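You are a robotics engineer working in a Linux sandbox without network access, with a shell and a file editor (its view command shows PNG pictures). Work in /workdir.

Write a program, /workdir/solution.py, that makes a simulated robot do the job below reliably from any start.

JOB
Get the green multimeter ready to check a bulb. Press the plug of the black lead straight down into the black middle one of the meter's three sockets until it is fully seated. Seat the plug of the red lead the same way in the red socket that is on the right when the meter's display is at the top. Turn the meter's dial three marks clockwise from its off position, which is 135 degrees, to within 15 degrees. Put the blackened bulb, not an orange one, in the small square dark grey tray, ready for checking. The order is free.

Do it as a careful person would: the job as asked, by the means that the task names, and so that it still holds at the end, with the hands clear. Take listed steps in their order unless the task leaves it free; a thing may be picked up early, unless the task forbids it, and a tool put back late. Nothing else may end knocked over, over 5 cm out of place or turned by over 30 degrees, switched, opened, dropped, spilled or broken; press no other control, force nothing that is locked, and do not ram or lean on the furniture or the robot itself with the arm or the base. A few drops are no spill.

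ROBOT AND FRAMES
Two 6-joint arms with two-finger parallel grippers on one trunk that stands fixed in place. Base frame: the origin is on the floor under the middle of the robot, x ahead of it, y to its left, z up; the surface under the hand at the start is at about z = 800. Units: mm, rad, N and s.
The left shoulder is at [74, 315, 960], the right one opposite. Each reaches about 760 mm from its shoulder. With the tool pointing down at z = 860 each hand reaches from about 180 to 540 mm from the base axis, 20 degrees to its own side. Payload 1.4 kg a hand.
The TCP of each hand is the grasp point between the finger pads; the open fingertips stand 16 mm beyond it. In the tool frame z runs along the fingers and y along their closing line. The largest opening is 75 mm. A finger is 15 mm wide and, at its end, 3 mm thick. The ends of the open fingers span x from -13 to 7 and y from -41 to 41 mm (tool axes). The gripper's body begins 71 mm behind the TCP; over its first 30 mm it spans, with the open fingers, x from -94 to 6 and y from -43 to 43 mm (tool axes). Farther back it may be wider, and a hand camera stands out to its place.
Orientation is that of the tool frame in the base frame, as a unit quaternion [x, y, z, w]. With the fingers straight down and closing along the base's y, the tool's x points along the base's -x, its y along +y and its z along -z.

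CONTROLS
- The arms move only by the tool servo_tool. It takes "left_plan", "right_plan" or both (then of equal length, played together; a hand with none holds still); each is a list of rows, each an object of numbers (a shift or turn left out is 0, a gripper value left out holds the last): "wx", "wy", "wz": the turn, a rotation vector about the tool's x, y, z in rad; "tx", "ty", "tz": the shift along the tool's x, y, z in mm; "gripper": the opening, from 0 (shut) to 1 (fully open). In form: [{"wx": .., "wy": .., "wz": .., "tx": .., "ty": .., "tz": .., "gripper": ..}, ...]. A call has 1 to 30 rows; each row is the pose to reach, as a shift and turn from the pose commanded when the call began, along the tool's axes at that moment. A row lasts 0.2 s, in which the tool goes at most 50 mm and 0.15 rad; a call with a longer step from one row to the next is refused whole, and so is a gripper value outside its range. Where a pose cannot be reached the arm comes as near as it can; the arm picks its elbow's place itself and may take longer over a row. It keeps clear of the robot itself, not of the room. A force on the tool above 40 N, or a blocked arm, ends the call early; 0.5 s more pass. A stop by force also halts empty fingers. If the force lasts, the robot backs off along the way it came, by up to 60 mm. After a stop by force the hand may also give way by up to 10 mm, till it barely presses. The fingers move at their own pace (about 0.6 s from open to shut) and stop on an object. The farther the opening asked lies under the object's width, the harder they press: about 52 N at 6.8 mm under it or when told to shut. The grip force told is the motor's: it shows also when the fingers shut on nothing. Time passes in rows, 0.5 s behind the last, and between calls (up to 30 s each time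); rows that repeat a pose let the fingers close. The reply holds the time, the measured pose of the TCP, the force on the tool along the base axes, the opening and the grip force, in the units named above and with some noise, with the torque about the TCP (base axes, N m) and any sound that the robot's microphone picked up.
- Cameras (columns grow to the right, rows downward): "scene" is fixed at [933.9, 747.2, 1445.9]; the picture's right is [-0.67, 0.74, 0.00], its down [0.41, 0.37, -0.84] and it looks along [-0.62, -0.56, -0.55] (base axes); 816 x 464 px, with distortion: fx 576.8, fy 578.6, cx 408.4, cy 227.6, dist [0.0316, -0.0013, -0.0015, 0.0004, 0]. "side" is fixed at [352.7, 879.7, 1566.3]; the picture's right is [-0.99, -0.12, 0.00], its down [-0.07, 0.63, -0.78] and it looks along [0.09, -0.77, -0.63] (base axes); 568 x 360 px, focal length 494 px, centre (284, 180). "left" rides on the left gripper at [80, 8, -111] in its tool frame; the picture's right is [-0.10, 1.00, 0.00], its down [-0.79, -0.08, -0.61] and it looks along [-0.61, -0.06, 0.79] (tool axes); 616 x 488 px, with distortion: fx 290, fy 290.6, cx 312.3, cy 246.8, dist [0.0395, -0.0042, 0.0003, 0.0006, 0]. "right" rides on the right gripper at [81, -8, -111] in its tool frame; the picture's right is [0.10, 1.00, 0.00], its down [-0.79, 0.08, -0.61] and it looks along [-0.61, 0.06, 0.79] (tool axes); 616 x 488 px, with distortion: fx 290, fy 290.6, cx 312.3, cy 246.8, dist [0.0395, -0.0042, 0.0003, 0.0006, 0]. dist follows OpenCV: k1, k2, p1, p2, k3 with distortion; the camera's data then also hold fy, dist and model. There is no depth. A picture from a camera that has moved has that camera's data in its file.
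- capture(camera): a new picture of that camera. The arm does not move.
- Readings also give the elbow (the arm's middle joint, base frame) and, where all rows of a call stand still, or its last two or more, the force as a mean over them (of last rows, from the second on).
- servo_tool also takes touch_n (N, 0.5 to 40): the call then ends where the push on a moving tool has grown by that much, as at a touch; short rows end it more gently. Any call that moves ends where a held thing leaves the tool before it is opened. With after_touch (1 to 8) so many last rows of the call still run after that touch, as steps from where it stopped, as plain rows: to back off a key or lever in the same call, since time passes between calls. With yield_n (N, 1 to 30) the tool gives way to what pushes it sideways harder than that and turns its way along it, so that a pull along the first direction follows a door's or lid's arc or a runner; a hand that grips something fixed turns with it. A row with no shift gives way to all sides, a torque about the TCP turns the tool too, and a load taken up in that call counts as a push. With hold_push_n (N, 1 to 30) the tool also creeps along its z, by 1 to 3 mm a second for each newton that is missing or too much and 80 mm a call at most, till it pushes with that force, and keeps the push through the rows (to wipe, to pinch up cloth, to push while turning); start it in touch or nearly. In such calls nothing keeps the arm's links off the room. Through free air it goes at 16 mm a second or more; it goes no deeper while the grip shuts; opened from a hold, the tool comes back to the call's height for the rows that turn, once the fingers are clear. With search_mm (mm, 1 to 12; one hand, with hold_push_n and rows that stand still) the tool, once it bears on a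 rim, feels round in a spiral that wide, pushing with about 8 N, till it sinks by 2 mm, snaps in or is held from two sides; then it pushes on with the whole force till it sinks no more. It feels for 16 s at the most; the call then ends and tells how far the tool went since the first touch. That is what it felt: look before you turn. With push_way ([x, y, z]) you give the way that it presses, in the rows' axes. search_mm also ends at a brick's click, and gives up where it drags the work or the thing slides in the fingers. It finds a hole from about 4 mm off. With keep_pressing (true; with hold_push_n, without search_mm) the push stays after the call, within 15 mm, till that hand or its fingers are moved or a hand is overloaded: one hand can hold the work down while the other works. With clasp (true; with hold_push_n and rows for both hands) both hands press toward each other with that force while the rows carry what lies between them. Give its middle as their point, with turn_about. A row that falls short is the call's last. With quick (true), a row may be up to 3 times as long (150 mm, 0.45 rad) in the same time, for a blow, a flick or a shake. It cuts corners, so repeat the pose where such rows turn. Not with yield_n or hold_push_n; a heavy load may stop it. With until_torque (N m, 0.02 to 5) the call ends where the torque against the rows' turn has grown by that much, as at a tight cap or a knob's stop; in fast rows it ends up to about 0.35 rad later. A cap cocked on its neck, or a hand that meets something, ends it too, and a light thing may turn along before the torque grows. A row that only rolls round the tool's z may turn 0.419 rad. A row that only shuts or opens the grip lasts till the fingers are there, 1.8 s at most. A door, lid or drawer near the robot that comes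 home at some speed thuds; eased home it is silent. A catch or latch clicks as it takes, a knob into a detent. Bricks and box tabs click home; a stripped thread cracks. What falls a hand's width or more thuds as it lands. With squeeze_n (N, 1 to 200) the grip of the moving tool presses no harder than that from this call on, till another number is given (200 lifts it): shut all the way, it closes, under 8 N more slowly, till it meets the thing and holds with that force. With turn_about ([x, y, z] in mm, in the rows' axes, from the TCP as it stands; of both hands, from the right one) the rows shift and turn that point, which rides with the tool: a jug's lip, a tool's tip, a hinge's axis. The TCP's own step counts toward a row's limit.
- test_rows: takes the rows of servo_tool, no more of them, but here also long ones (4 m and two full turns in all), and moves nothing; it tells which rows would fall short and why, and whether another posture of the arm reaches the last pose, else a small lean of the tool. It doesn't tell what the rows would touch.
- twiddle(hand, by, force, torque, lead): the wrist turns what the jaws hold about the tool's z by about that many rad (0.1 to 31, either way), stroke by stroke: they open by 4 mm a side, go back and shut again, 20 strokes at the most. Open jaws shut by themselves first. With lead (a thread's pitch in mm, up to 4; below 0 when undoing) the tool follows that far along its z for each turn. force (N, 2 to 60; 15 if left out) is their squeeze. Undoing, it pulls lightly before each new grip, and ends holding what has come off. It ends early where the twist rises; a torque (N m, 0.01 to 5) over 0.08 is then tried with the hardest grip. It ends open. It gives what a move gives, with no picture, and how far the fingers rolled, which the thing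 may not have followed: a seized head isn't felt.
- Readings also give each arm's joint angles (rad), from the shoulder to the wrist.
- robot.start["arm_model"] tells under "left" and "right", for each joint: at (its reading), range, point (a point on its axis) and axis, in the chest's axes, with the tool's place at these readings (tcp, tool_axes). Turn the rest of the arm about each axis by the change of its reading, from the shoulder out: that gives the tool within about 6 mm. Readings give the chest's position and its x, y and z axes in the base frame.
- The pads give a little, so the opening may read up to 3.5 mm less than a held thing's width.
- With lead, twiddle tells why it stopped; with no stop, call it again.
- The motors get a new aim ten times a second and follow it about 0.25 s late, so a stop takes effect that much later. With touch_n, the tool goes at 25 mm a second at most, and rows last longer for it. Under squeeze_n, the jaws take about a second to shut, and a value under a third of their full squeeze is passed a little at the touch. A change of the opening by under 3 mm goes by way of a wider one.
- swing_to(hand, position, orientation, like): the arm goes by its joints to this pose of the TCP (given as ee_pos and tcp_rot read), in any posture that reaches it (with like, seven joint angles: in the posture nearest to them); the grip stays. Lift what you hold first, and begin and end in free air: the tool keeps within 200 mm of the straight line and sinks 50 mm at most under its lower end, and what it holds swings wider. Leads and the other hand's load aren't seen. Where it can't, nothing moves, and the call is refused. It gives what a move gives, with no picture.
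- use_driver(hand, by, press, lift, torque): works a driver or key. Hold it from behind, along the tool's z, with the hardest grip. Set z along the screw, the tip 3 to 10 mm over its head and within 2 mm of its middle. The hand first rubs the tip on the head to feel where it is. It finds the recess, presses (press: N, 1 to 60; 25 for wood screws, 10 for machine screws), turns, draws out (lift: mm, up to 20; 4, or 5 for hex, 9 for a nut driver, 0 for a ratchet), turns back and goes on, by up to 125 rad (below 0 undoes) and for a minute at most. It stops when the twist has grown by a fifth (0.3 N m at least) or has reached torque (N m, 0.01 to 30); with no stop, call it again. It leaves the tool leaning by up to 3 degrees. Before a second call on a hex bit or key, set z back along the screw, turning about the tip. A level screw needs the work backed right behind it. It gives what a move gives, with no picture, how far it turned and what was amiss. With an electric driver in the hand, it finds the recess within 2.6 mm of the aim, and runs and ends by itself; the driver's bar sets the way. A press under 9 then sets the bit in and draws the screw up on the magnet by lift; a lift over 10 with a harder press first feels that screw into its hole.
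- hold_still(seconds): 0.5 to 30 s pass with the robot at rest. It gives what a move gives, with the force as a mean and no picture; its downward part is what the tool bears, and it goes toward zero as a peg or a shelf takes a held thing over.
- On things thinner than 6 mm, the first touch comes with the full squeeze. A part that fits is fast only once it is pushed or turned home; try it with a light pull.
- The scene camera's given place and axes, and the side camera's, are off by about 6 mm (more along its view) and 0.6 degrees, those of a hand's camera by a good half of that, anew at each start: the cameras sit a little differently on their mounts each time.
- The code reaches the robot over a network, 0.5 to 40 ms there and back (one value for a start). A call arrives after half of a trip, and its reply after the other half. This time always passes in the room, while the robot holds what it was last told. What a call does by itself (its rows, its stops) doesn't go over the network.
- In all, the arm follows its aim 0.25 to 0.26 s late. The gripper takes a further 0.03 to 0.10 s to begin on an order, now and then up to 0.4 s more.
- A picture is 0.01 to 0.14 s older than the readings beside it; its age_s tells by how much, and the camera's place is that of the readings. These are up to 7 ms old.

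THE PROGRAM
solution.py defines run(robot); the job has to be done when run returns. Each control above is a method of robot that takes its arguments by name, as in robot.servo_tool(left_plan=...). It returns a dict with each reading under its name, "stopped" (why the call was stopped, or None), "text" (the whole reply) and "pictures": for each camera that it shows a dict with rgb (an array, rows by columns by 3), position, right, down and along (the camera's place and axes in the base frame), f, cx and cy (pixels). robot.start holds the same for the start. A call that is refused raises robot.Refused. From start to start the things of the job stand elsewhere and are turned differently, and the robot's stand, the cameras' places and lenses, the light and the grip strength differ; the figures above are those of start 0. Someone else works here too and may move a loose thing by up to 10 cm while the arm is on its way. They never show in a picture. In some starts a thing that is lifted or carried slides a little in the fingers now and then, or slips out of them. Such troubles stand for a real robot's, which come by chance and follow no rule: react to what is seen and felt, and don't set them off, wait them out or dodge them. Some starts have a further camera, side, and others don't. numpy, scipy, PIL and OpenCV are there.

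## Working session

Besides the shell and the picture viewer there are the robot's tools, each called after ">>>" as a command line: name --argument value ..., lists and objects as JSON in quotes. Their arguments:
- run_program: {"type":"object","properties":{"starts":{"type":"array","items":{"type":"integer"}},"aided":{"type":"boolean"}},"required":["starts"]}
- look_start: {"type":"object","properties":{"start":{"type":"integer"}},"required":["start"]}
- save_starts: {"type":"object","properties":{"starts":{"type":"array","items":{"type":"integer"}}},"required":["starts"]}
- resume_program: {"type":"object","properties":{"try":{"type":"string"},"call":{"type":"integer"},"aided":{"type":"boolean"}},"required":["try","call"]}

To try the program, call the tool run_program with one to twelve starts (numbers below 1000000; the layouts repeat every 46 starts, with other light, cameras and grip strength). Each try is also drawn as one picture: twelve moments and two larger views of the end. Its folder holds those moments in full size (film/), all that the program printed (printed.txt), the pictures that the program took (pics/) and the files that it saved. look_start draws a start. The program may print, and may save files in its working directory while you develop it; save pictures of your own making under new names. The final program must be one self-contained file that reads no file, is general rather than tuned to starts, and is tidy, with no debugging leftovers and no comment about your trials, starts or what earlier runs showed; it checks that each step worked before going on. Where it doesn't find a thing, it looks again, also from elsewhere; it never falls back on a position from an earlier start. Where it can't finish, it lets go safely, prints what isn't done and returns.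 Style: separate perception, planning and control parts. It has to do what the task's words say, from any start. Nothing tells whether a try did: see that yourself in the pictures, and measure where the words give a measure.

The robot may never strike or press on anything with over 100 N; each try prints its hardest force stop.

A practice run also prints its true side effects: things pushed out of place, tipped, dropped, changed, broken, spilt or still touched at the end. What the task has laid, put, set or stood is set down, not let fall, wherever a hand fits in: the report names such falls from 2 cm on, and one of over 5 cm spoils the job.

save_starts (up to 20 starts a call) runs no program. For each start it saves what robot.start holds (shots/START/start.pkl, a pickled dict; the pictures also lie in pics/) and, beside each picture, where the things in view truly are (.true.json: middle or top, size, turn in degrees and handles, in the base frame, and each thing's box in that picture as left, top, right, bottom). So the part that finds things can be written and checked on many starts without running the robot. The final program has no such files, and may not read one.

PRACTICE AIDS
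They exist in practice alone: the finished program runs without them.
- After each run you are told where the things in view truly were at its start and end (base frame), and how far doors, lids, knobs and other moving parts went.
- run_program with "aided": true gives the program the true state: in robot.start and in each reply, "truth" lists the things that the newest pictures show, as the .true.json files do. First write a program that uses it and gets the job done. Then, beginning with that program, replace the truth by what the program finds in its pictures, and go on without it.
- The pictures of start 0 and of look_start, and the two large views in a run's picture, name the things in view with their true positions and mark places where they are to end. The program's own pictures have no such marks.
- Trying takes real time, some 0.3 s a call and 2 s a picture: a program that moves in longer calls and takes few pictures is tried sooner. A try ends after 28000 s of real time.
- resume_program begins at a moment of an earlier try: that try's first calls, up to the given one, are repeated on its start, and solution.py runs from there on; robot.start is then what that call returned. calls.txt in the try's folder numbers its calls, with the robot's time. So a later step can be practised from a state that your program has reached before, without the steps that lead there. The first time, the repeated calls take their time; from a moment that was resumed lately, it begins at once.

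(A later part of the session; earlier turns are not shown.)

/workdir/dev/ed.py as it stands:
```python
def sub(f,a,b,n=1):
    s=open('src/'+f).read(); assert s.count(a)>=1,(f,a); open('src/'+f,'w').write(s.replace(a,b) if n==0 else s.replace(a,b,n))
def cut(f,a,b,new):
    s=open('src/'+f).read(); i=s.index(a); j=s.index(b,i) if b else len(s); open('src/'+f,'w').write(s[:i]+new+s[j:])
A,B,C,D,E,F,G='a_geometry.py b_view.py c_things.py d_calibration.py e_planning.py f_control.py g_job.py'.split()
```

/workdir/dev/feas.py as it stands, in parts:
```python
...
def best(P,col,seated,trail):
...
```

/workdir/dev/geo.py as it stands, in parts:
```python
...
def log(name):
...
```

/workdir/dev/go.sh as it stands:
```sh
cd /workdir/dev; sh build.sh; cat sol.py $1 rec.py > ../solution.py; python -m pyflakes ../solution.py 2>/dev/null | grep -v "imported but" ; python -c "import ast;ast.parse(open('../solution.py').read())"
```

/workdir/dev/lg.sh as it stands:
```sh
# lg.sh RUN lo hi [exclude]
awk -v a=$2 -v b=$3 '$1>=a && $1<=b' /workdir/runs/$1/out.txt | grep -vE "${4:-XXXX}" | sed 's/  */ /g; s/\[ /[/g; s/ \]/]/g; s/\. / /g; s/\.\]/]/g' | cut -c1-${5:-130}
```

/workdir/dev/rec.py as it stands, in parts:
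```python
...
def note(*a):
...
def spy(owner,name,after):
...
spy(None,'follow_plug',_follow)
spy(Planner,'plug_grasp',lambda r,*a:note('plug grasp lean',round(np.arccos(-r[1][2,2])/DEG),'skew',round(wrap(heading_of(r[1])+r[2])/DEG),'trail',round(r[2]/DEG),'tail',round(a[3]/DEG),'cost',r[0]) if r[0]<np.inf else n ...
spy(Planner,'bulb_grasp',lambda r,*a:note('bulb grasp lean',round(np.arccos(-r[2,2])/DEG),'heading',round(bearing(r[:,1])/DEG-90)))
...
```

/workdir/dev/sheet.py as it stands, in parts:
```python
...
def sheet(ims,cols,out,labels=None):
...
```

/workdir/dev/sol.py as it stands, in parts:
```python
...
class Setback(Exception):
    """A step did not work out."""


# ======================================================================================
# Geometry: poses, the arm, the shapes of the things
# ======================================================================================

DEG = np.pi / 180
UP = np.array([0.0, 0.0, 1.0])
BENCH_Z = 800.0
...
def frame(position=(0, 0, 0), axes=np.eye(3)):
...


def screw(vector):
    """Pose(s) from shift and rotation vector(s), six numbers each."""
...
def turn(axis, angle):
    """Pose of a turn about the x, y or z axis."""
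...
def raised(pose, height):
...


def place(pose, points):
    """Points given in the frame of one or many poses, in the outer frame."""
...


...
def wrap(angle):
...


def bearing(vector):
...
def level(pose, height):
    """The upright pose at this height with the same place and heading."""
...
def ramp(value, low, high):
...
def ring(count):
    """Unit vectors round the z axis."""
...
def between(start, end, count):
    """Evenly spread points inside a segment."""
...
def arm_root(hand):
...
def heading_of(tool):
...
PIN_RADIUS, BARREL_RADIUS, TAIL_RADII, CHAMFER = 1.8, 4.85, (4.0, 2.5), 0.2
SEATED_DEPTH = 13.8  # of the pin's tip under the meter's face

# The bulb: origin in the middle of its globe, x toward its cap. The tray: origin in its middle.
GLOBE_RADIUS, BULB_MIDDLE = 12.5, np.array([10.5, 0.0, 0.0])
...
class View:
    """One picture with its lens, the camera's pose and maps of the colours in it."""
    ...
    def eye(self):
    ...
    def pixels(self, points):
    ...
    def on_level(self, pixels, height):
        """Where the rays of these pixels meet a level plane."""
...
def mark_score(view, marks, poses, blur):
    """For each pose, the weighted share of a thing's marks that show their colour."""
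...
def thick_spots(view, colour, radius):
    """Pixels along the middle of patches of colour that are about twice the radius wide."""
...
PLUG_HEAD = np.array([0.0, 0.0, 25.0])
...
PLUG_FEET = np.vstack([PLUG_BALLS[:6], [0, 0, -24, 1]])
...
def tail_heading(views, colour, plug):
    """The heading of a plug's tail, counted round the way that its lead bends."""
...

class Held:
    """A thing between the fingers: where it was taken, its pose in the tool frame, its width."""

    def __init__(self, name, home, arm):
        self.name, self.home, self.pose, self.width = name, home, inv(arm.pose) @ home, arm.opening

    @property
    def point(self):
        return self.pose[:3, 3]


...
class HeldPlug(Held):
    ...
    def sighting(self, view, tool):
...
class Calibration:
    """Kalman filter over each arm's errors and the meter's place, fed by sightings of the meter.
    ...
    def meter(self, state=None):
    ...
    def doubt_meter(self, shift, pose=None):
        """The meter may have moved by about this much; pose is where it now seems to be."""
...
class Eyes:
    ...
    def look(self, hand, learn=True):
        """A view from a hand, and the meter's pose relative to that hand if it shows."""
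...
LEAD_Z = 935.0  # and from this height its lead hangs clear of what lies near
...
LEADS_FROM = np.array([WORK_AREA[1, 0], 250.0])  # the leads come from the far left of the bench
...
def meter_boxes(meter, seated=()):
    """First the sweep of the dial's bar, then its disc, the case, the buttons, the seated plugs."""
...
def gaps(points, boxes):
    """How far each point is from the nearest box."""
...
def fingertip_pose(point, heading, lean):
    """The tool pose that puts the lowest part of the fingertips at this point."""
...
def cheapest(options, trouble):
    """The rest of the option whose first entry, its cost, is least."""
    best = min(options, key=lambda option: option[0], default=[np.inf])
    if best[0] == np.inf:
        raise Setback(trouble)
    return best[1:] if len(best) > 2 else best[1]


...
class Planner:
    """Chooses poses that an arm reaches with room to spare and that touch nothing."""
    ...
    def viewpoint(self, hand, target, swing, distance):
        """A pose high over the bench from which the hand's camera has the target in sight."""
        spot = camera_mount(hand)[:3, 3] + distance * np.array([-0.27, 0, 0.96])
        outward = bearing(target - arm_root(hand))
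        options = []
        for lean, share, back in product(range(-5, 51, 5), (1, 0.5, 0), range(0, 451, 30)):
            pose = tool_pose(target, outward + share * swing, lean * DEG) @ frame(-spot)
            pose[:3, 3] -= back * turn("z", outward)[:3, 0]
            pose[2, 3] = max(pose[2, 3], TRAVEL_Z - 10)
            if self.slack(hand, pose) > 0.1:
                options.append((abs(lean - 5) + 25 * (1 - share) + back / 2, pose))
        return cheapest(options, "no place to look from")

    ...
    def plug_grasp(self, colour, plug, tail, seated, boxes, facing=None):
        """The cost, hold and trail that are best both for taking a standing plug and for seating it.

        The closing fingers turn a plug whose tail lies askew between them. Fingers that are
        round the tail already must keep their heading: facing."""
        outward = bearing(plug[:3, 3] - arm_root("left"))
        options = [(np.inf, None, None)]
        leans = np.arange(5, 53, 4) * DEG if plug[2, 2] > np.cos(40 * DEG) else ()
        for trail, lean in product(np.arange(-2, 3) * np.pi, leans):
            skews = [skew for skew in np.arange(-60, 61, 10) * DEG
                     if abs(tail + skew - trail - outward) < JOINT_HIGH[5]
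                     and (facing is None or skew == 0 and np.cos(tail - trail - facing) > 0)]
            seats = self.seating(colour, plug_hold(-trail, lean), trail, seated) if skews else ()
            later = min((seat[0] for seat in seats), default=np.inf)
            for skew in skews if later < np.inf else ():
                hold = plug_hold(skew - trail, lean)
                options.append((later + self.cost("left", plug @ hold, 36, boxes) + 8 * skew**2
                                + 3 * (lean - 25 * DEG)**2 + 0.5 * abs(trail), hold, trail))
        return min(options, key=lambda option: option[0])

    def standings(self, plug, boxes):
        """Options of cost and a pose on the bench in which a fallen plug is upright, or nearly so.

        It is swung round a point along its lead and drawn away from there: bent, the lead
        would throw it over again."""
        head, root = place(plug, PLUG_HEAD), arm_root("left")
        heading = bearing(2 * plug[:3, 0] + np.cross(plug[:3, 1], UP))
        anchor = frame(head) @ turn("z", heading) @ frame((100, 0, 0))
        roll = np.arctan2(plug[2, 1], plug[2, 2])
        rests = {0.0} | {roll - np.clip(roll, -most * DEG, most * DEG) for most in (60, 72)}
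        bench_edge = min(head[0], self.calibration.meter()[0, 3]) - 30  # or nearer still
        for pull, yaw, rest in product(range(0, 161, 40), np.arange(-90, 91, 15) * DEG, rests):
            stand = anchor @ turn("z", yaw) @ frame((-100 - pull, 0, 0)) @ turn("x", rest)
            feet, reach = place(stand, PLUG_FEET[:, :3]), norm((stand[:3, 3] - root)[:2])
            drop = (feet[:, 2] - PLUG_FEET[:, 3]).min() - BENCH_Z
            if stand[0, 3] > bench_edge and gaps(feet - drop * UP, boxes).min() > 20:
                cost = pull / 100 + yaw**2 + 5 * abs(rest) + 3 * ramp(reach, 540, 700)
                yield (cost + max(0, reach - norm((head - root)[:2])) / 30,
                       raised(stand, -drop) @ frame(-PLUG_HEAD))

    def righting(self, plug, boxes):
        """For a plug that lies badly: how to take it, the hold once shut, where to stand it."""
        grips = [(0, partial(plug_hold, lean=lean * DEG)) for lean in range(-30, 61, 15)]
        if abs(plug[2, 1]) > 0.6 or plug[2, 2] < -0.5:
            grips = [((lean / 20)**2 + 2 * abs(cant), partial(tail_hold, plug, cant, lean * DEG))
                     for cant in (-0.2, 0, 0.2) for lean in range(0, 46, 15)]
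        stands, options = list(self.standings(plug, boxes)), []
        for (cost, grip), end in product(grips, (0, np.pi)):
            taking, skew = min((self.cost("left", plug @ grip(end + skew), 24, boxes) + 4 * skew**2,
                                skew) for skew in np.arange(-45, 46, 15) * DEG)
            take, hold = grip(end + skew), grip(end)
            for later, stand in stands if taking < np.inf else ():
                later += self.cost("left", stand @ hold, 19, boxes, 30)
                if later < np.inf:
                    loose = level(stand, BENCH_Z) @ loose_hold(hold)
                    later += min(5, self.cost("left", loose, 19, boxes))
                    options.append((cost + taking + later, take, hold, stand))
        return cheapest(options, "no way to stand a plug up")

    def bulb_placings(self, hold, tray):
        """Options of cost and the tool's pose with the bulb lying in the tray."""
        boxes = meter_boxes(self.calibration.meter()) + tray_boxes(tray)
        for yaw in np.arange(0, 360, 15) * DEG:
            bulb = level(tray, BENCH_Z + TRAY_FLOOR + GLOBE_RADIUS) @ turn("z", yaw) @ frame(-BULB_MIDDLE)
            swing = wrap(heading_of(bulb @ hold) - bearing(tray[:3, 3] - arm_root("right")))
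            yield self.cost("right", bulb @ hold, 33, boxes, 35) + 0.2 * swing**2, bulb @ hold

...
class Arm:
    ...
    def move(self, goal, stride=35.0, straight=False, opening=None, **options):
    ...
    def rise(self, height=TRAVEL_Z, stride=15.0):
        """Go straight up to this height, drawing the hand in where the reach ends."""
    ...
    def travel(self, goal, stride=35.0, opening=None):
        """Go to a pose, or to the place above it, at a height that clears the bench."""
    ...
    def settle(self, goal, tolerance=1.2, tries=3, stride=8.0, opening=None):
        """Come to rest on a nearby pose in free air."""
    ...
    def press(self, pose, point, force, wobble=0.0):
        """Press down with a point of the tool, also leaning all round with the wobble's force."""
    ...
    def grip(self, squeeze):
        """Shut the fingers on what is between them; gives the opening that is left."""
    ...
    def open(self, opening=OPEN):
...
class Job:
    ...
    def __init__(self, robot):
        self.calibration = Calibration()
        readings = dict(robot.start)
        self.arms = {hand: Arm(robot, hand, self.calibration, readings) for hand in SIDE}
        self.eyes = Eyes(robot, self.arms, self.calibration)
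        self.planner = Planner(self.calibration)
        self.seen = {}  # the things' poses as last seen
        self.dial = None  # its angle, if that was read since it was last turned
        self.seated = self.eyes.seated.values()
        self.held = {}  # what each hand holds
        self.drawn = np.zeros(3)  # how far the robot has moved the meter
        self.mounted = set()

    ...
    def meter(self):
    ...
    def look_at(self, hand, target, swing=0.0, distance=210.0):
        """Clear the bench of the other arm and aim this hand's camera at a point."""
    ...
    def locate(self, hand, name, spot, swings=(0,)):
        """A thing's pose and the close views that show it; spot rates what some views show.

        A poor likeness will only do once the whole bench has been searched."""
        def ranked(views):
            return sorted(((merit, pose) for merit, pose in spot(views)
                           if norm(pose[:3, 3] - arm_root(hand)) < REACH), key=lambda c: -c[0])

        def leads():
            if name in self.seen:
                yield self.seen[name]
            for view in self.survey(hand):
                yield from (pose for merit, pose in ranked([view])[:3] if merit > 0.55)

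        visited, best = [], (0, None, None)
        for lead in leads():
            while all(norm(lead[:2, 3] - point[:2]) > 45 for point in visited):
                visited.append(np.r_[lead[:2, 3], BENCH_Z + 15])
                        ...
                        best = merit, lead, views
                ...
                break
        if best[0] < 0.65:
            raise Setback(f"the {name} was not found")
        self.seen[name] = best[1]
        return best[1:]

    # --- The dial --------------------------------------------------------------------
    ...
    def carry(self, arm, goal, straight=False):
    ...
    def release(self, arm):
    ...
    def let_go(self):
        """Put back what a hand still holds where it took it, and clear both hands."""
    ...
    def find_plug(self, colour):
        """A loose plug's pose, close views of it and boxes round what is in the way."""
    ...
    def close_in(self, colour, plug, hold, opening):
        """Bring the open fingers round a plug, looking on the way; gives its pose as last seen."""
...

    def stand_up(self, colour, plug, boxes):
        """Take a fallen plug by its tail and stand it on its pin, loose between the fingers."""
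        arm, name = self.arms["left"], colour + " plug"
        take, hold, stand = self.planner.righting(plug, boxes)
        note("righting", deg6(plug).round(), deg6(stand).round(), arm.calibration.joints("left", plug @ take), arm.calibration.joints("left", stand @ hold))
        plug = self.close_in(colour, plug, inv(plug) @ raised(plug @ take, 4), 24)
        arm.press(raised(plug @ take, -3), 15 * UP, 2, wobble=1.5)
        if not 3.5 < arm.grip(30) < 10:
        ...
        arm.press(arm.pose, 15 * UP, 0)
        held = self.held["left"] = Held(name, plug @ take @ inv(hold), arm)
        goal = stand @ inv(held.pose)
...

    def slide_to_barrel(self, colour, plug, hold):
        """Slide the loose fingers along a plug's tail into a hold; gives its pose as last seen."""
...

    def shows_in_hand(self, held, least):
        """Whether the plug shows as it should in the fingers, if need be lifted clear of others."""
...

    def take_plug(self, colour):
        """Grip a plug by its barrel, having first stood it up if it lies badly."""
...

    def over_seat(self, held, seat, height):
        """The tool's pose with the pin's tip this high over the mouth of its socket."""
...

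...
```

View /workdir/dev/a.png

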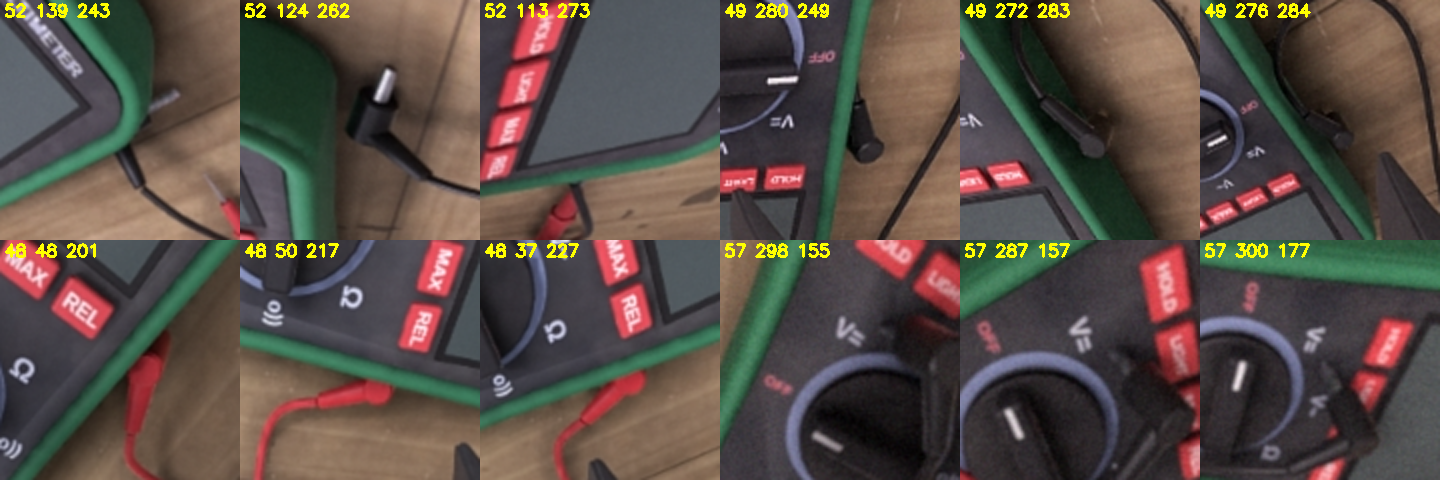

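```bash
cd /workdir/dev; cat > e.py <<'EOF'
from ed import *
sub(A,'''SEATED_DEPTH = 13.8  # of the pin's tip under the meter's face
''','''SEATED_DEPTH = 13.8  # of the pin's tip under the meter's face
LEAD_RADIUS = 1.6
''')
sub(C,'''class Held:''','''def spot_lead(view, colour):
    """Merits and poses (x along it) of what may be pieces of a lead that lie on the bare bench."""
    line = between((-14, 0, 0), (14, 0, 0), 9)
    sides = np.vstack([line + [0, y, 0] for y in (-12, -6, 6, 12)])
    marks = [(colour, 1, line), (colour, -2, sides), ("ground", 1, sides)]
    turns = screw(np.outer(np.arange(0, 180, 6) * DEG, np.eye(6)[5]))
    for pixel in thick_spots(view, colour, LEAD_RADIUS):
        poses = frame(view.on_level(pixel, BENCH_Z + 8)) @ turns
        scores = mark_score(view, marks, poses, 1)
        yield scores.max() - 1, poses[scores.argmax()]


class Held:''')
cut(E,'''    def standings(''','''    def righting''','''    def bench_spot_cost(self, spot, home):
        """How awkward it is to work at a spot on the bench; home is where a plug once stood."""
        bench_edge = min(home[0, 3], self.calibration.meter()[0, 3]) - 30  # or nearer still
        cost = norm(spot - home[:3, 3]) / 200 + 3 * ramp(norm(spot - arm_root("left")), 560, 720)
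        return cost if spot[0] > bench_edge else np.inf

    def standings(self, plug, home, boxes):
        """Options of cost and a pose on the bench in which a fallen plug is upright, or nearly so.

        From where it lies or once stood, it is swung round a point along its lead and drawn away
        from there: bent, the lead would throw it over again."""
        roll = np.arctan2(plug[2, 1], plug[2, 2])
        rests = {0.0} | {roll - np.clip(roll, -most * DEG, most * DEG) for most in (60, 72)}
        swings = np.arange(-90, 91, 15) * DEG
        for base, pull, swing, rest in product((plug, home), range(0, 121, 40), swings, rests):
            heading = bearing(2 * base[:3, 0] + np.cross(base[:3, 1], UP))
            anchor = frame(place(base, PLUG_HEAD)) @ turn("z", heading) @ frame((100, 0, 0))
            stand = anchor @ turn("z", swing) @ frame((-100 - pull, 0, 0)) @ turn("x", rest)
            soles = place(stand, PLUG_FEET[:, :3])[:, 2] - PLUG_FEET[:, 3]
            stand = raised(stand, BENCH_Z - soles.min())
            if gaps(place(stand, between((-10, 0, 0), (pull + 40, 0, 0), 8)), boxes).min() > 20:
                cost = pull / 100 + swing**2 + 5 * abs(rest)
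                yield cost + self.bench_spot_cost(stand[:3, 3], home), stand @ frame(-PLUG_HEAD)

''')
sub(E,'def righting(self, plug, boxes):','def righting(self, plug, home, boxes):')
sub(E,'self.standings(plug, boxes)','self.standings(plug, home, boxes)')
sub(E,'''    def bulb_placings''','''    def lead_pull(self, pieces, plug, home, boxes):
        """The tool's poses to take a lead near its plug and to lay it down on the open bench."""
        options = []
        for (merit, piece), end, lean in product(pieces, (0, np.pi), (0, 0.3)):
            if merit > 0.6:
                take = level(piece, BENCH_Z) @ fingertip_pose(np.zeros(3), end, lean)
                options.append((self.cost("left", take, 40, boxes) + lean - 5 * merit
                                + norm((piece - plug)[:2, 3]) / 25, take))
        take, options = cheapest(options, "a plug cannot be taken, nor can its lead"), []
        for distance, way, swing in product(range(0, 121, 40), ring(12), (-0.8, 0, 0.8)):
            spot = np.r_[home[:2, 3], BENCH_Z + 12] + distance * way
            lay = fingertip_pose(spot, heading_of(take) + swing, 0.2)
            options.append((self.cost("left", lay, 20, boxes) + self.bench_spot_cost(spot, home)
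                            + swing**2 + 5 * ramp(gaps([spot], boxes)[0], 120, 30), lay))
        return take, cheapest(options, "there is no room to lay a lead down")

    def bulb_placings''')
sub(G,'''        self.seen = {}  # the things' poses as last seen
''','''        self.seen, self.first_seen = {}, {}  # the things' poses
''')
sub(G,'''        self.seen[name] = best[1]
''','''        self.seen[name] = best[1]
        self.first_seen.setdefault(name, best[1])
''')
sub(G,'''    def stand_up(self, colour, plug, boxes):''','''    def pinch(self, take, widths, name):
        """Set the open fingertips down on the bench and shut them on something thin."""
        arm = self.arms["left"]
        arm.press(raised(take, -3), 15 * UP, 2, wobble=1.5)
        if not widths[0] < arm.grip(30) < widths[1]:
            raise Setback(f"the fingers missed the {name}")
        arm.press(arm.pose, 15 * UP, 0)

    def draw_out(self, colour):
        """Lift a plug that cannot be seen or taken by its lead, and lay it on the open bench."""
        arm, name = self.arms["left"], colour + " plug"
        plug, home = self.seen[name], self.first_seen[name]
        view, _ = self.look_at("left", np.r_[(plug + home)[:2, 3] / 2, BENCH_Z], distance=240)
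        take, lay = self.planner.lead_pull(spot_lead(view, colour), plug, home,
                                           meter_boxes(self.meter, self.seated))
        note("DRAW", take[:3, 3], lay[:3, 3])
        arm.travel(take, opening=40)
        arm.settle(raised(take, 4), 3)
        self.pinch(take, (1, 6), colour + " lead")
        arm.rise(LEAD_Z)
        arm.move(raised(lay, LEAD_Z - lay[2, 3]), 15)
        arm.settle(lay, 4)
        self.release(arm)
        self.seen[name] = lay

    def stand_up(self, colour, plug, boxes):''')
sub(G,'self.planner.righting(plug, boxes)','self.planner.righting(plug, self.first_seen[name], boxes)')
cut(G,'''        arm.press(raised(plug @ take, -3), 15 * UP, 2, wobble=1.5)''','''        held = self.held["left"] = Held(name, plug @ take''','''        self.pinch(plug @ take, (3.5, 10), name)
''')
cut(G,'''    def take_plug(self''','''    def over_seat''','''    def grip_plug(self, colour, least):
        """Grip a plug by its barrel, having first stood it up if it lies badly."""
        arm = self.arms["left"]
        plug, views, boxes = self.find_plug(colour)
        tail = tail_heading(views, colour, plug)
        try:
            hold, trail = self.planner.plug_grasp(colour, plug, tail, self.seated, boxes)
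        except Stuck:
            plug = self.stand_up(colour, plug, boxes)
            tail += wrap(bearing(plug[:, 0]) - tail)
            hold, trail = self.planner.plug_grasp(colour, plug, tail, self.seated, boxes,
                                                  heading_of(arm.pose))
            plug = self.slide_to_barrel(colour, plug, hold)
        else:
            plug = self.close_in(colour, plug, hold, 36)
        if 7.8 < arm.grip(200) < 10:
            held = self.held["left"] = HeldPlug(colour, plug, arm, trail)
            for lift in (0, 25):  # lifted, it shows above what may have hidden it
                self.carry(arm, raised(arm.pose, lift), True)
                if held.sighting(self.eyes.look("left", learn=False)[0], arm.pose)[1] > least:
                    return held
        raise Setback(f"the fingers got no good hold on the {colour} plug")

    def take_plug(self, colour):
        """Try for a good hold on a plug, asking a little less of its likeness each time."""
        for least in (0.45, 0.42, 0.38):
            try:
                return self.grip_plug(colour, least)
            except Setback as setback:
                self.let_go()
                if isinstance(setback, Stuck) and colour + " plug" in self.first_seen:
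                    self.draw_out(colour)
        return self.grip_plug(colour, 0.3)

''')
cut(G,'''    def shows_in_hand(''','''    def grip_plug''','')
sub(G,'raise Setback(f"the {name} was not found")','raise Stuck(f"the {name} was not found")')
sub(A,'''    """A step did not work out."""
''','''    """A step did not work out."""


class Stuck(Setback):
    """As things lie, a step cannot work out."""
''')
sub(E,'raise Setback(trouble)','raise Stuck(trouble)')
sub(E,'''        options = [(np.inf, None, None)]
        leans''','''        options = []
        leans''')
sub(E,'''        return min(options, key=lambda option: option[0])

    def bench_spot''','''        return cheapest(options, f"there is no way to grip the {colour} plug")

    def bench_spot''')
sub(E,'"""The cost, hold and trail that are best both for taking a standing plug and for seating it.','"""The hold and trail that are best both for taking a standing plug and for seating it.')
EOF
python e.py; python - <<'EOF'
s=open('rec.py').read()
i=s.index("spy(Planner,'plug_grasp'"); j=s.index('\n',i)
s=s[:i]+"spy(Planner,'plug_grasp',lambda r,*a:note('plug grasp lean',round(np.arccos(-r[0][2,2])/DEG),'skew',round(wrap(heading_of(r[0])+r[1])/DEG),'trail',round(r[1]/DEG),'tail',round(a[3]/DEG)))"+s[j:]
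open('rec.py','w').write(s)
EOF
sh go.sh x9.py; cat > k6.py <<'EOF'
from sol import *
from geo import log
from sheet import sheet
import time
ims=[];lab=[]
for r,i,col,P,H in(('025_start52',124,'black',(544,91,811),(500,230,800)),('025_start52',139,'black',(544,91,811),(500,230,800)),('025_start49',272,'black',(462,135,817),(457,222,800)),('025_start49',280,'black',(462,135,817),(457,222,800)),('025_start48',48,'red',(489,162,815),(528,270,800)),('025_start57',300,'black',(459,41,854),(463,221,800))):
    L=log(r); d=L[i][2]['dbg']; v=View(L[i][2]['pictures']['left'],d['pose']); v.clear=np.unpackbits(d['clear'])[:488*616].reshape(488,616).astype(np.float32)
    t=time.time(); ps=list(spot_lead(v,col)); im=v.rgb[...,::-1].copy()
    for m,p in ps:
        if m>0.6: cv2.circle(im,tuple(v.pixels(p[:3,3]).astype(int)),1,(0,255,0) if m>0.8 else (0,255,255),-1)
    c=Calibration(); c.doubt_meter(1,d['meter'])
    try:
        take,lay=Planner(c).lead_pull(ps,frame(P),frame(H),meter_boxes(d['meter']))
        cv2.circle(im,tuple(v.pixels(place(take,15*UP)).astype(int)),8,(255,0,0),2); print(take[:3,3].round(),lay[:3,3].round(),time.time()-t)
    except Setback as e: print(e)
    ims.append(im[:340]); lab.append(r[-2:])
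sheet(ims,2,'a.png',lab)
EOF
python k6.py
```

```text
a plug cannot be taken, nor can its lead
a plug cannot be taken, nor can its lead
[470. 187. 816.] [447. 261. 829.] 0.25514912605285645
[473. 180. 816.] [447. 261. 829.] 0.24118757247924805
[526. 131. 817.] [497. 386. 829.] 0.2102811336517334
a plug cannot be taken, nor can its lead
```

View /workdir/dev/a.png

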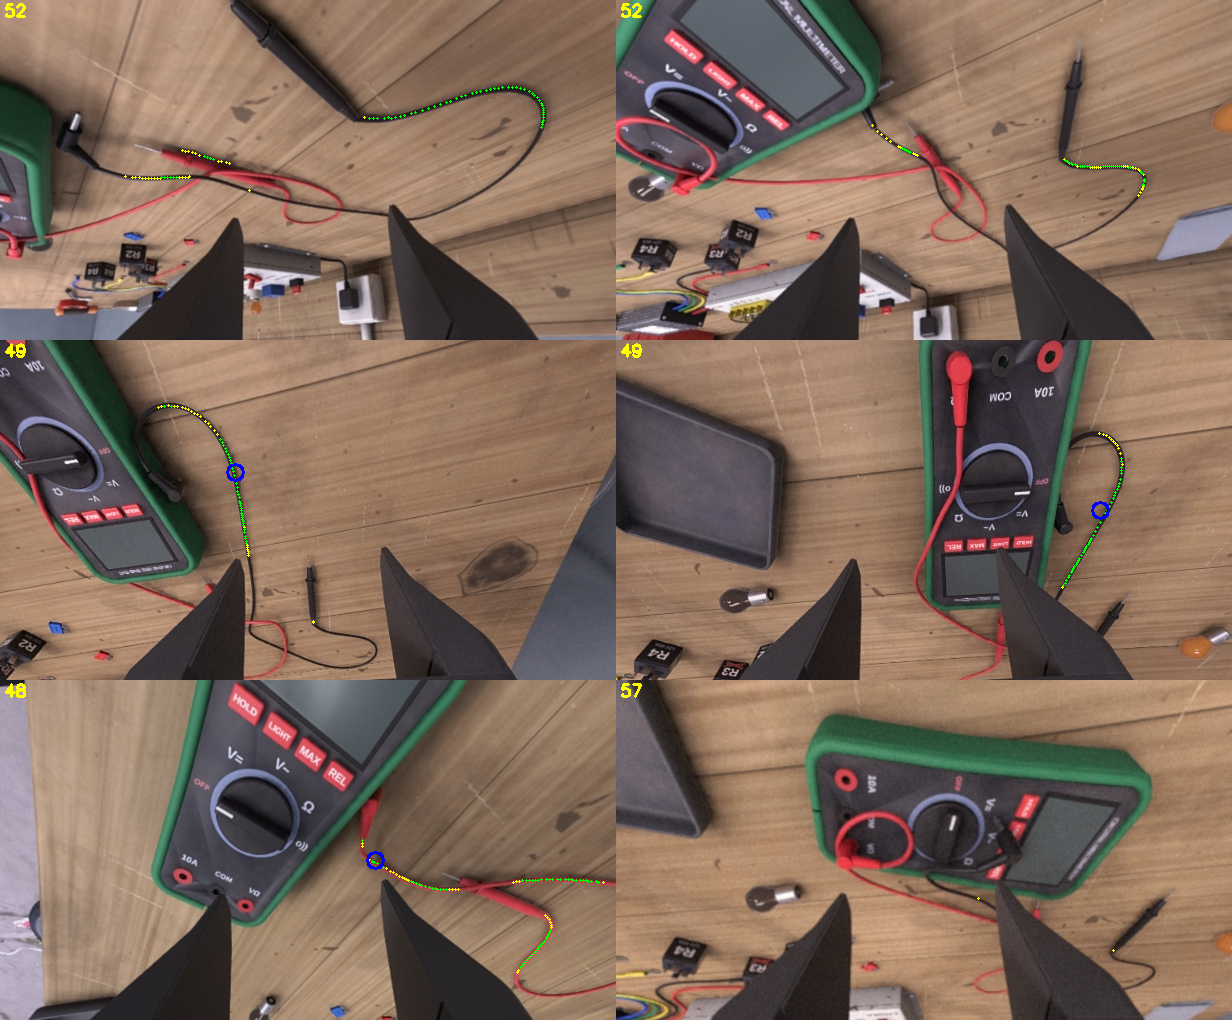

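```bash
cd /workdir/dev; cat > e.py <<'EOF'
from ed import *
cut(E,'''        for (merit, piece), end, lean in product(pieces''','''        take, options = cheapest''','''        for (merit, piece), end, skew, lean in product(pieces, (0, np.pi), (-0.6, 0, 0.6),
                                                       (0, 0.25, 0.5, 0.7)):
            if merit > 0.6:
                take = level(piece, BENCH_Z) @ fingertip_pose(np.zeros(3), end + skew, lean)
                cost = self.cost("left", take, 40, boxes) + 3 * lean + 2 * abs(skew) - 5 * merit
                options.append((cost + norm((piece - plug)[:2, 3]) / 25, take))
''')
sub(G,'''        view, _ = self.look_at("left", np.r_[(plug + home)[:2, 3] / 2, BENCH_Z], distance=240)
''','''        target = np.average([plug[:2, 3], home[:2, 3], LEADS_FROM], 0, weights=(2, 1, 1))
        view, _ = self.look_at("left", np.r_[target, BENCH_Z])
''')
EOF
python e.py; sh go.sh x9.py; python k6.py
```

```text
[613. 125. 817.] [472. 258. 829.] 0.46161460876464844
[580.  82. 817.] [472. 258. 829.] 0.3651435375213623
[470. 187. 816.] [447. 261. 829.] 0.6859056949615479
[473. 180. 816.] [447. 261. 829.] 0.6566715240478516
[526. 131. 817.] [497. 386. 829.] 0.532973051071167
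[688. 204. 817.] [474. 260. 829.] 0.13376379013061523
```

>>> run_program --starts '[49,57,60,48,52]' --aided true

```text
start 49: the program ran to its end; ended at 466 s after 211 calls; force stops 0; side effects: none; picture: runs/026_start49/film.png
truly, at the start (base frame, mm): black lead plug middle [457.0, 222.0, 816.0], turned -109.0 degrees; green multimeter middle [445.0, 82.0, 819.0], turned -92.0 degrees; red lead plug middle [563.0, 175.0, 816.0], turned 123.0 degrees; green multimeter dial middle [428.0, 83.0, 843.0], turned to 0.0 degrees (shut 0.0, open 180.0); blackened bulb middle [530.0, -151.0, 811.0], turned -90.0 degrees; small tray middle [420.0, -127.0, 810.0], turned -29.0 degrees; green multimeter hold button middle [472.0, 107.0, 840.0], slid to -0.0 (shut 0.0, open 2.0); relay middle [610.0, -300.0, 820.0], turned -40.0 degrees; green multimeter light button middle [471.0, 90.0, 840.0], slid to -0.0 (shut 0.0, open 2.0); green multimeter max button middle [471.0, 73.0, 840.0], slid to -0.0 (shut 0.0, open 2.0); blue ring lug middle [591.0, -426.0, 803.0], turned -85.0 degrees; green multimeter rel button middle [470.0, 56.0, 840.0], slid to -0.0 (shut 0.0, open 2.0); black bench probe middle [628.0, 216.0, 805.0], turned 174.0 degrees; green ring lug middle [625.0, -414.0, 803.0], turned -89.0 degrees; indicator bulb middle [657.0, 332.0, 811.0], turned -50.0 degrees; black bench lead middle [646.0, 224.0, 803.0]
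truly, at the end (base frame, mm): black lead plug middle [366.0, 94.0, 841.0], turned 175.0 degrees; green multimeter middle [443.0, 83.0, 819.0], turned -92.0 degrees; red lead plug middle [372.0, 63.0, 841.0], turned 83.0 degrees; green multimeter dial middle [426.0, 83.0, 843.0], turned to 0.0 degrees (shut 0.0, open 180.0); blackened bulb middle [530.0, -151.0, 811.0], turned -90.0 degrees; small tray middle [420.0, -127.0, 810.0], turned -29.0 degrees; blue ring lug middle [591.0, -426.0, 803.0], turned -85.0 degrees; green multimeter hold button middle [470.0, 107.0, 840.0], slid to -0.0 (shut 0.0, open 2.0); relay middle [610.0, -300.0, 820.0], turned -40.0 degrees; green multimeter light button middle [469.0, 90.0, 840.0], slid to -0.0 (shut 0.0, open 2.0); green ring lug middle [625.0, -414.0, 803.0], turned -89.0 degrees; green multimeter max button middle [469.0, 73.0, 840.0], slid to -0.0 (shut 0.0, open 2.0); right bench drawer middle [455.0, -590.0, 684.0], slid to 0.0 (shut 0.0, open 320.0); green multimeter rel button middle [468.0, 57.0, 840.0], slid to -0.0 (shut 0.0, open 2.0); indicator bulb middle [657.0, 332.0, 811.0], turned -50.0 degrees; black bench probe middle [593.0, 185.0, 805.0], turned -166.0 degrees
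truly, parts that move: green multimeter dial turns from 0 (shut) to 180 (open) degrees: 0 at the start, 0 to 0 on the way, 0 at the end; green multimeter hold button slides from 0 (shut) to 2 (open) mm: -0 at the start, -0 to -0 on the way, -0 at the end; green multimeter light button slides from 0 (shut) to 2 (open) mm: -0 at the start, -0 to -0 on the way, -0 at the end; green multimeter max button slides from 0 (shut) to 2 (open) mm: -0 at the start, -0 to -0 on the way, -0 at the end; green multimeter rel button slides from 0 (shut) to 2 (open) mm: -0 at the start, -0 to -0 on the way, -0 at the end; left bench drawer slides from 0 (shut) to 320 (open) mm: 0 at the start, 0 to 0 on the way, 0 at the end; tester power switch turns from -16 (shut) to 16 (open) degrees: -16 at the start, -16 to -16 on the way, -16 at the end; right bench drawer slides from 0 (shut) to 320 (open) mm: 0 at the start, 0 to 0 on the way, 0 at the end

start 57: the program ran to its end; ended at 2437 s after 834 calls; force stops 0; side effects: bench meter was pushed out of place; picture: runs/026_start57/film.png
truly, at the start (base frame, mm): black lead plug middle [463.0, 221.0, 816.0], turned 11.0 degrees; green multimeter middle [463.0, 31.0, 819.0], turned -17.0 degrees; red lead plug middle [520.0, 175.0, 815.0], turned -111.0 degrees; green multimeter dial middle [458.0, 15.0, 843.0], turned to 0.0 degrees (shut 0.0, open 180.0); blackened bulb middle [530.0, -151.0, 811.0], turned -90.0 degrees; small tray middle [391.0, -193.0, 810.0], turned 161.0 degrees; relay middle [610.0, -300.0, 820.0], turned -40.0 degrees; green multimeter hold button middle [446.0, 64.0, 840.0], slid to -0.0 (shut 0.0, open 2.0); blue ring lug middle [591.0, -426.0, 803.0], turned -85.0 degrees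; green multimeter light button middle [462.0, 59.0, 840.0], slid to -0.0 (shut 0.0, open 2.0); green multimeter max button middle [478.0, 54.0, 840.0], slid to -0.0 (shut 0.0, open 2.0); black bench probe middle [628.0, 216.0, 805.0], turned 174.0 degrees; green ring lug middle [625.0, -414.0, 803.0], turned -89.0 degrees; green multimeter rel button middle [495.0, 49.0, 840.0], slid to -0.0 (shut 0.0, open 2.0); relay middle [630.0, -170.0, 820.0], turned -76.0 degrees; indicator bulb middle [657.0, 332.0, 811.0], turned -50.0 degrees
truly, at the end (base frame, mm): black lead plug middle [481.0, 22.0, 841.0], turned -32.0 degrees; green multimeter middle [480.0, 107.0, 819.0], turned 4.0 degrees; red lead plug middle [533.0, 53.0, 817.0], turned -106.0 degrees; green multimeter dial middle [481.0, 90.0, 843.0], turned to 0.0 degrees (shut 0.0, open 180.0); blackened bulb middle [530.0, -151.0, 811.0], turned -90.0 degrees; small tray middle [391.0, -193.0, 810.0], turned 161.0 degrees; green multimeter hold button middle [453.0, 131.0, 840.0], slid to -0.0 (shut 0.0, open 2.0); green multimeter light button middle [469.0, 132.0, 840.0], slid to -0.0 (shut 0.0, open 2.0); blue ring lug middle [591.0, -426.0, 803.0], turned -85.0 degrees; green multimeter max button middle [486.0, 133.0, 840.0], slid to -0.0 (shut 0.0, open 2.0); green multimeter rel button middle [503.0, 135.0, 840.0], slid to -0.0 (shut 0.0, open 2.0); relay middle [610.0, -300.0, 820.0], turned -40.0 degrees; green ring lug middle [625.0, -414.0, 803.0], turned -89.0 degrees; right bench drawer middle [455.0, -590.0, 684.0], slid to 0.0 (shut 0.0, open 320.0); yellow ring lug middle [659.0, -402.0, 803.0], turned -93.0 degrees; black bench probe middle [605.0, 201.0, 805.0], turned -179.0 degrees
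truly, parts that move: green multimeter dial turns from 0 (shut) to 180 (open) degrees: 0 at the start, 0 to 0 on the way, 0 at the end; green multimeter hold button slides from 0 (shut) to 2 (open) mm: -0 at the start, -0 to -0 on the way, -0 at the end; green multimeter light button slides from 0 (shut) to 2 (open) mm: -0 at the start, -0 to -0 on the way, -0 at the end; green multimeter max button slides from 0 (shut) to 2 (open) mm: -0 at the start, -0 to -0 on the way, -0 at the end; green multimeter rel button slides from 0 (shut) to 2 (open) mm: -0 at the start, -0 to -0 on the way, -0 at the end; tester power switch turns from -16 (shut) to 16 (open) degrees: -16 at the start, -16 to -16 on the way, -16 at the end; left bench drawer slides from 0 (shut) to 320 (open) mm: 0 at the start, 0 to 0 on the way, 0 at the end; relay test button slides from 0 (shut) to 4 (open) mm: -0 at the start, -0 to -0 on the way, -0 at the end

start 60: the program ran to its end; ended at 1780 s after 833 calls; force stops 0; side effects: none; picture: runs/026_start60/film.png
truly, at the start (base frame, mm): 
truly, at the end (base frame, mm): 
truly, parts that move: green multimeter dial turns from 0 (shut) to 180 (open) degrees: 0 at the start, 0 to 0.1 on the way, 0 at the end; green multimeter max button slides from 0 (shut) to 2 (open) mm: -0 at the start, -0 to -0 on the way, -0 at the end; green multimeter light button slides from 0 (shut) to 2 (open) mm: -0 at the start, -0 to -0 on the way, -0 at the end; green multimeter rel button slides from 0 (shut) to 2 (open) mm: -0 at the start, -0 to -0 on the way, -0 at the end; green multimeter hold button slides from 0 (shut) to 2 (open) mm: -0 at the start, -0 to -0 on the way, -0 at the end; tester power switch turns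 from -16 (shut) to 16 (open) degrees: -16 at the start, -16 to -16 on the way, -16 at the end; left bench drawer slides from 0 (shut) to 320 (open) mm: 0 at the start, 0 to 0 on the way, 0 at the end

start 48: the program ran to its end; ended at 562 s after 249 calls; force stops 0; side effects: none; picture: runs/026_start48/film.png
truly, at the start (base frame, mm): black lead plug middle [457.0, 326.0, 816.0], turned -172.0 degrees; green multimeter middle [429.0, 147.0, 819.0], turned -4.0 degrees; red lead plug middle [528.0, 270.0, 816.0], turned 13.0 degrees; green multimeter dial middle [428.0, 130.0, 843.0], turned to 0.0 degrees (shut 0.0, open 180.0); blackened bulb middle [530.0, -101.0, 811.0], turned -90.0 degrees; small tray middle [370.0, -238.0, 810.0], turned -48.0 degrees; green multimeter hold button middle [405.0, 175.0, 840.0], slid to -0.0 (shut 0.0, open 2.0); green multimeter light button middle [422.0, 174.0, 840.0], slid to -0.0 (shut 0.0, open 2.0); green multimeter max button middle [439.0, 173.0, 840.0], slid to -0.0 (shut 0.0, open 2.0); green multimeter rel button middle [456.0, 172.0, 840.0], slid to -0.0 (shut 0.0, open 2.0); blue ring lug middle [591.0, -376.0, 803.0], turned -85.0 degrees; relay middle [610.0, -250.0, 820.0], turned -40.0 degrees; green ring lug middle [625.0, -364.0, 803.0], turned -89.0 degrees; black bench probe middle [628.0, 266.0, 805.0], turned 174.0 degrees; left bench drawer middle [455.0, 140.0, 684.0], slid to 0.0 (shut 0.0, open 320.0); yellow ring lug middle [659.0, -352.0, 803.0], turned -93.0 degrees
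truly, at the end (base frame, mm): black lead plug middle [424.0, 79.0, 841.0], turned 178.0 degrees; green multimeter middle [429.0, 149.0, 819.0], turned -3.0 degrees; red lead plug middle [455.0, 70.0, 841.0], turned 90.0 degrees; green multimeter dial middle [428.0, 132.0, 843.0], turned to 0.0 degrees (shut 0.0, open 180.0); blackened bulb middle [530.0, -101.0, 811.0], turned -90.0 degrees; small tray middle [370.0, -238.0, 810.0], turned -48.0 degrees; green multimeter hold button middle [405.0, 177.0, 840.0], slid to -0.0 (shut 0.0, open 2.0); green multimeter light button middle [422.0, 176.0, 840.0], slid to -0.0 (shut 0.0, open 2.0); green multimeter max button middle [439.0, 175.0, 840.0], slid to -0.0 (shut 0.0, open 2.0); green multimeter rel button middle [456.0, 174.0, 840.0], slid to -0.0 (shut 0.0, open 2.0); blue ring lug middle [591.0, -376.0, 803.0], turned -85.0 degrees; right bench drawer middle [455.0, -540.0, 684.0], slid to 0.0 (shut 0.0, open 320.0); green ring lug middle [625.0, -364.0, 803.0], turned -89.0 degrees; relay middle [610.0, -250.0, 820.0], turned -40.0 degrees; black bench probe middle [627.0, 263.0, 805.0], turned 176.0 degrees; indicator bulb middle [657.0, 382.0, 811.0], turned -50.0 degrees
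truly, parts that move: green multimeter dial turns from 0 (shut) to 180 (open) degrees: 0 at the start, 0 to 0 on the way, 0 at the end; green multimeter hold button slides from 0 (shut) to 2 (open) mm: -0 at the start, -0 to -0 on the way, -0 at the end; green multimeter light button slides from 0 (shut) to 2 (open) mm: -0 at the start, -0 to -0 on the way, -0 at the end; green multimeter max button slides from 0 (shut) to 2 (open) mm: -0 at the start, -0 to -0 on the way, -0 at the end; green multimeter rel button slides from 0 (shut) to 2 (open) mm: -0 at the start, -0 to -0 on the way, -0 at the end; left bench drawer slides from 0 (shut) to 320 (open) mm: 0 at the start, 0 to 0 on the way, 0 at the end; right bench drawer slides from 0 (shut) to 320 (open) mm: 0 at the start, 0 to 0 on the way, 0 at the end

start 52: the program ran to its end; ended at 843 s after 359 calls; force stops 0; side effects: none; picture: runs/026_start52/film.png
truly, at the start (base frame, mm): 
truly, at the end (base frame, mm): black lead plug middle [499.0, -77.0, 841.0], turned 20.0 degrees; green multimeter middle [487.0, 8.0, 819.0], turned 7.0 degrees; red lead plug middle [517.0, -59.0, 841.0], turned -177.0 degrees; green multimeter dial middle [489.0, -9.0, 843.0], turned to 0.0 degrees (shut 0.0, open 180.0); blackened bulb middle [522.0, -151.0, 811.0], turned -16.0 degrees; small tray middle [399.0, -208.0, 810.0], turned -24.0 degrees; blue ring lug middle [591.0, -426.0, 803.0], turned -85.0 degrees; relay middle [610.0, -300.0, 820.0], turned -40.0 degrees; green ring lug middle [625.0, -414.0, 803.0], turned -89.0 degrees; right bench drawer middle [455.0, -590.0, 684.0], slid to 0.0 (shut 0.0, open 320.0); black bench probe middle [613.0, 245.0, 805.0], turned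 151.0 degrees; yellow ring lug middle [659.0, -402.0, 803.0], turned -93.0 degrees; indicator bulb middle [665.0, 340.0, 811.0], turned -126.0 degrees; green multimeter hold button middle [459.0, 31.0, 840.0], slid to -0.0 (shut 0.0, open 2.0); green multimeter light button middle [475.0, 33.0, 840.0], slid to -0.0 (shut 0.0, open 2.0); green multimeter max button middle [492.0, 35.0, 840.0], slid to -0.0 (shut 0.0, open 2.0)
truly, parts that move: green multimeter dial turns from 0 (shut) to 180 (open) degrees: 0 at the start, 0 to 0 on the way, 0 at the end; green multimeter light button slides from 0 (shut) to 2 (open) mm: -0 at the start, -0 to -0 on the way, -0 at the end; green multimeter max button slides from 0 (shut) to 2 (open) mm: -0 at the start, -0 to -0 on the way, -0 at the end; green multimeter hold button slides from 0 (shut) to 2 (open) mm: -0 at the start, -0 to -0 on the way, -0 at the end; green multimeter rel button slides from 0 (shut) to 2 (open) mm: -0 at the start, -0 to -0 on the way, -0 at the end; left bench drawer slides from 0 (shut) to 320 (open) mm: 0 at the start, 0 to 0 on the way, 0 at the end; tester power switch turns from -16 (shut) to 16 (open) degrees: -16 at the start, -16 to -16 on the way, -16 at the end; right bench drawer slides from 0 (shut) to 320 (open) mm: 0 at the start, 0 to 0 on the way, 0 at the end
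```

```bash
cd /workdir/dev; for s in 49 57 60 48 52; do echo == $s; sh lg.sh 026_start$s 0 9999 XXX 70 | grep -E "SETBACK|righting|DRAW|DROP|CRASH|expected|thud|snap|TRUE green" | head -22; done
```

```text
== 49
4 TRUE green multimeter [445.0, 82.0, 819.0] -92.0 0
25 DROP
28 SETBACK the red plug slipped out of the fingers
41 SETBACK there is no way to grip the red plug
41 righting [462 82 840 56 -7 31] [465 172 800 0 0 19] [-0.5 0.8 1 1.1
86 reply heard: snap
109 DROP
112 SETBACK the black plug slipped out of the fingers
202 reply heard: snap
== 57
4 TRUE green multimeter [463.0, 31.0, 819.0] -17.0 0
31 DROP
34 SETBACK the red plug slipped out of the fingers
52 SETBACK there is no way to grip the red plug
52 righting [553 136 803 23 78 104] [567 150 800 5 9 124] [-0.1 1 1.1 
348 SETBACK the red plug did not find its socket
350 TRUE green multimeter [493.0, 102.0, 819.0] -2.0 0
356 TRUE green multimeter [484.0, 100.0, 819.0] 3.0 0
391 SETBACK there is no way to grip the red plug
391 righting [551 131 815 37 66 106] [619 229 800 0 -5 -179] [-0.2 0.9
417 SETBACK the fingers got no good hold on the red plug
425 SETBACK there is no way to grip the red plug
425 righting [587 220 807 8 87 115] [621 314 800 -0 -0 -175] [0.1 0.8 
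435 SETBACK the red plug slipped out of the fingers
471 SETBACK there is no way to grip the red plug
471 righting [561 203 797 -60 -54 -148] [542 250 800 -0 -0 -155] [0 0.
484 SETBACK the fingers missed the red plug
492 SETBACK there is no way to grip the red plug
492 righting [540 207 806 28 107 113] [645 273 800 0 -23 -178] [-0 0.7
521 SETBACK the fingers got no good hold on the red plug
535 SETBACK there is no way to grip the red plug
535 righting [597 256 796 17 72 104] [536 260 800 2 1 76] [0 1 1 1 -0.
== 60
6 TRUE green multimeter [530.0, -30.0, 819.0] 87.0 0
28 DROP
31 SETBACK the red plug slipped out of the fingers
49 SETBACK there is no way to grip the red plug
49 righting [534 29 802 14 92 120] [530 104 800 3 18 160] [-0.4 0.8 1.
184 reply heard: snap stopped in row 16 (left hand): the arm was block
228 DROP
231 SETBACK the black plug slipped out of the fingers
354 TRUE green multimeter [534.0, -22.0, 819.0] 91.0 0
446 SETBACK the black plug did not find its socket
544 TRUE green multimeter [540.0, -19.0, 819.0] 92.0 0
617 TRUE green multimeter [540.0, -12.0, 819.0] 95.0 0
661 SETBACK the black plug did not find its socket
719 TRUE green multimeter [542.0, -5.0, 819.0] 98.0 0
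768 TRUE green multimeter [549.0, -3.0, 819.0] 99.0 0
776 TRUE green multimeter [540.0, -1.0, 819.0] 102.0 0
799 TRUE green multimeter [547.0, -4.0, 819.0] 101.0 0
803 TRUE green multimeter [539.0, -2.0, 819.0] 103.0 0
808 TRUE green multimeter [542.0, -4.0, 825.0] 101.0 4
814 TRUE green multimeter [539.0, -2.0, 819.0] 103.0 0
== 48
4 TRUE green multimeter [429.0, 147.0, 819.0] -4.0 0
25 DROP
28 SETBACK the red plug slipped out of the fingers
69 SETBACK there is no way to grip the red plug
69 SETBACK no way to stand a plug up
73 DRAW [518 155.4 817.2] [501.7 398.7 829.1]
93 SETBACK there is no way to grip the red plug
93 righting [464 436 804 42 -10 -61] [414 389 800 0 0 -32] [0.3 0.5 1.
115 SETBACK the fingers got no good hold on the red plug
153 reply heard: snap
177 DROP
180 SETBACK the black plug slipped out of the fingers
240 reply heard: snap
== 52
6 TRUE green multimeter [487.0, 8.0, 819.0] 7.0 0
25 DROP
28 SETBACK the red plug slipped out of the fingers
57 SETBACK there is no way to grip the red plug
57 righting [483 160 803 -52 -74 -112] [483 193 800 -0 -0 -150] [0 0.8
66 SETBACK the fingers missed the red plug
74 SETBACK there is no way to grip the red plug
74 SETBACK no way to stand a plug up
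78 DRAW [563.7 121.8 817.4] [474.1 231.3 829.1]
164 reply heard: snap
189 DROP
192 SETBACK the black plug slipped out of the fingers
233 SETBACK the black plug was not found
237 DRAW [578.9 120.4 817.4] [547 314.3 829.1]
242 SETBACK the fingers missed the black lead
285 SETBACK the black plug was not found
289 DRAW [589.7 108.4 817.4] [547.1 314.2 829.1]
350 reply heard: snap
```

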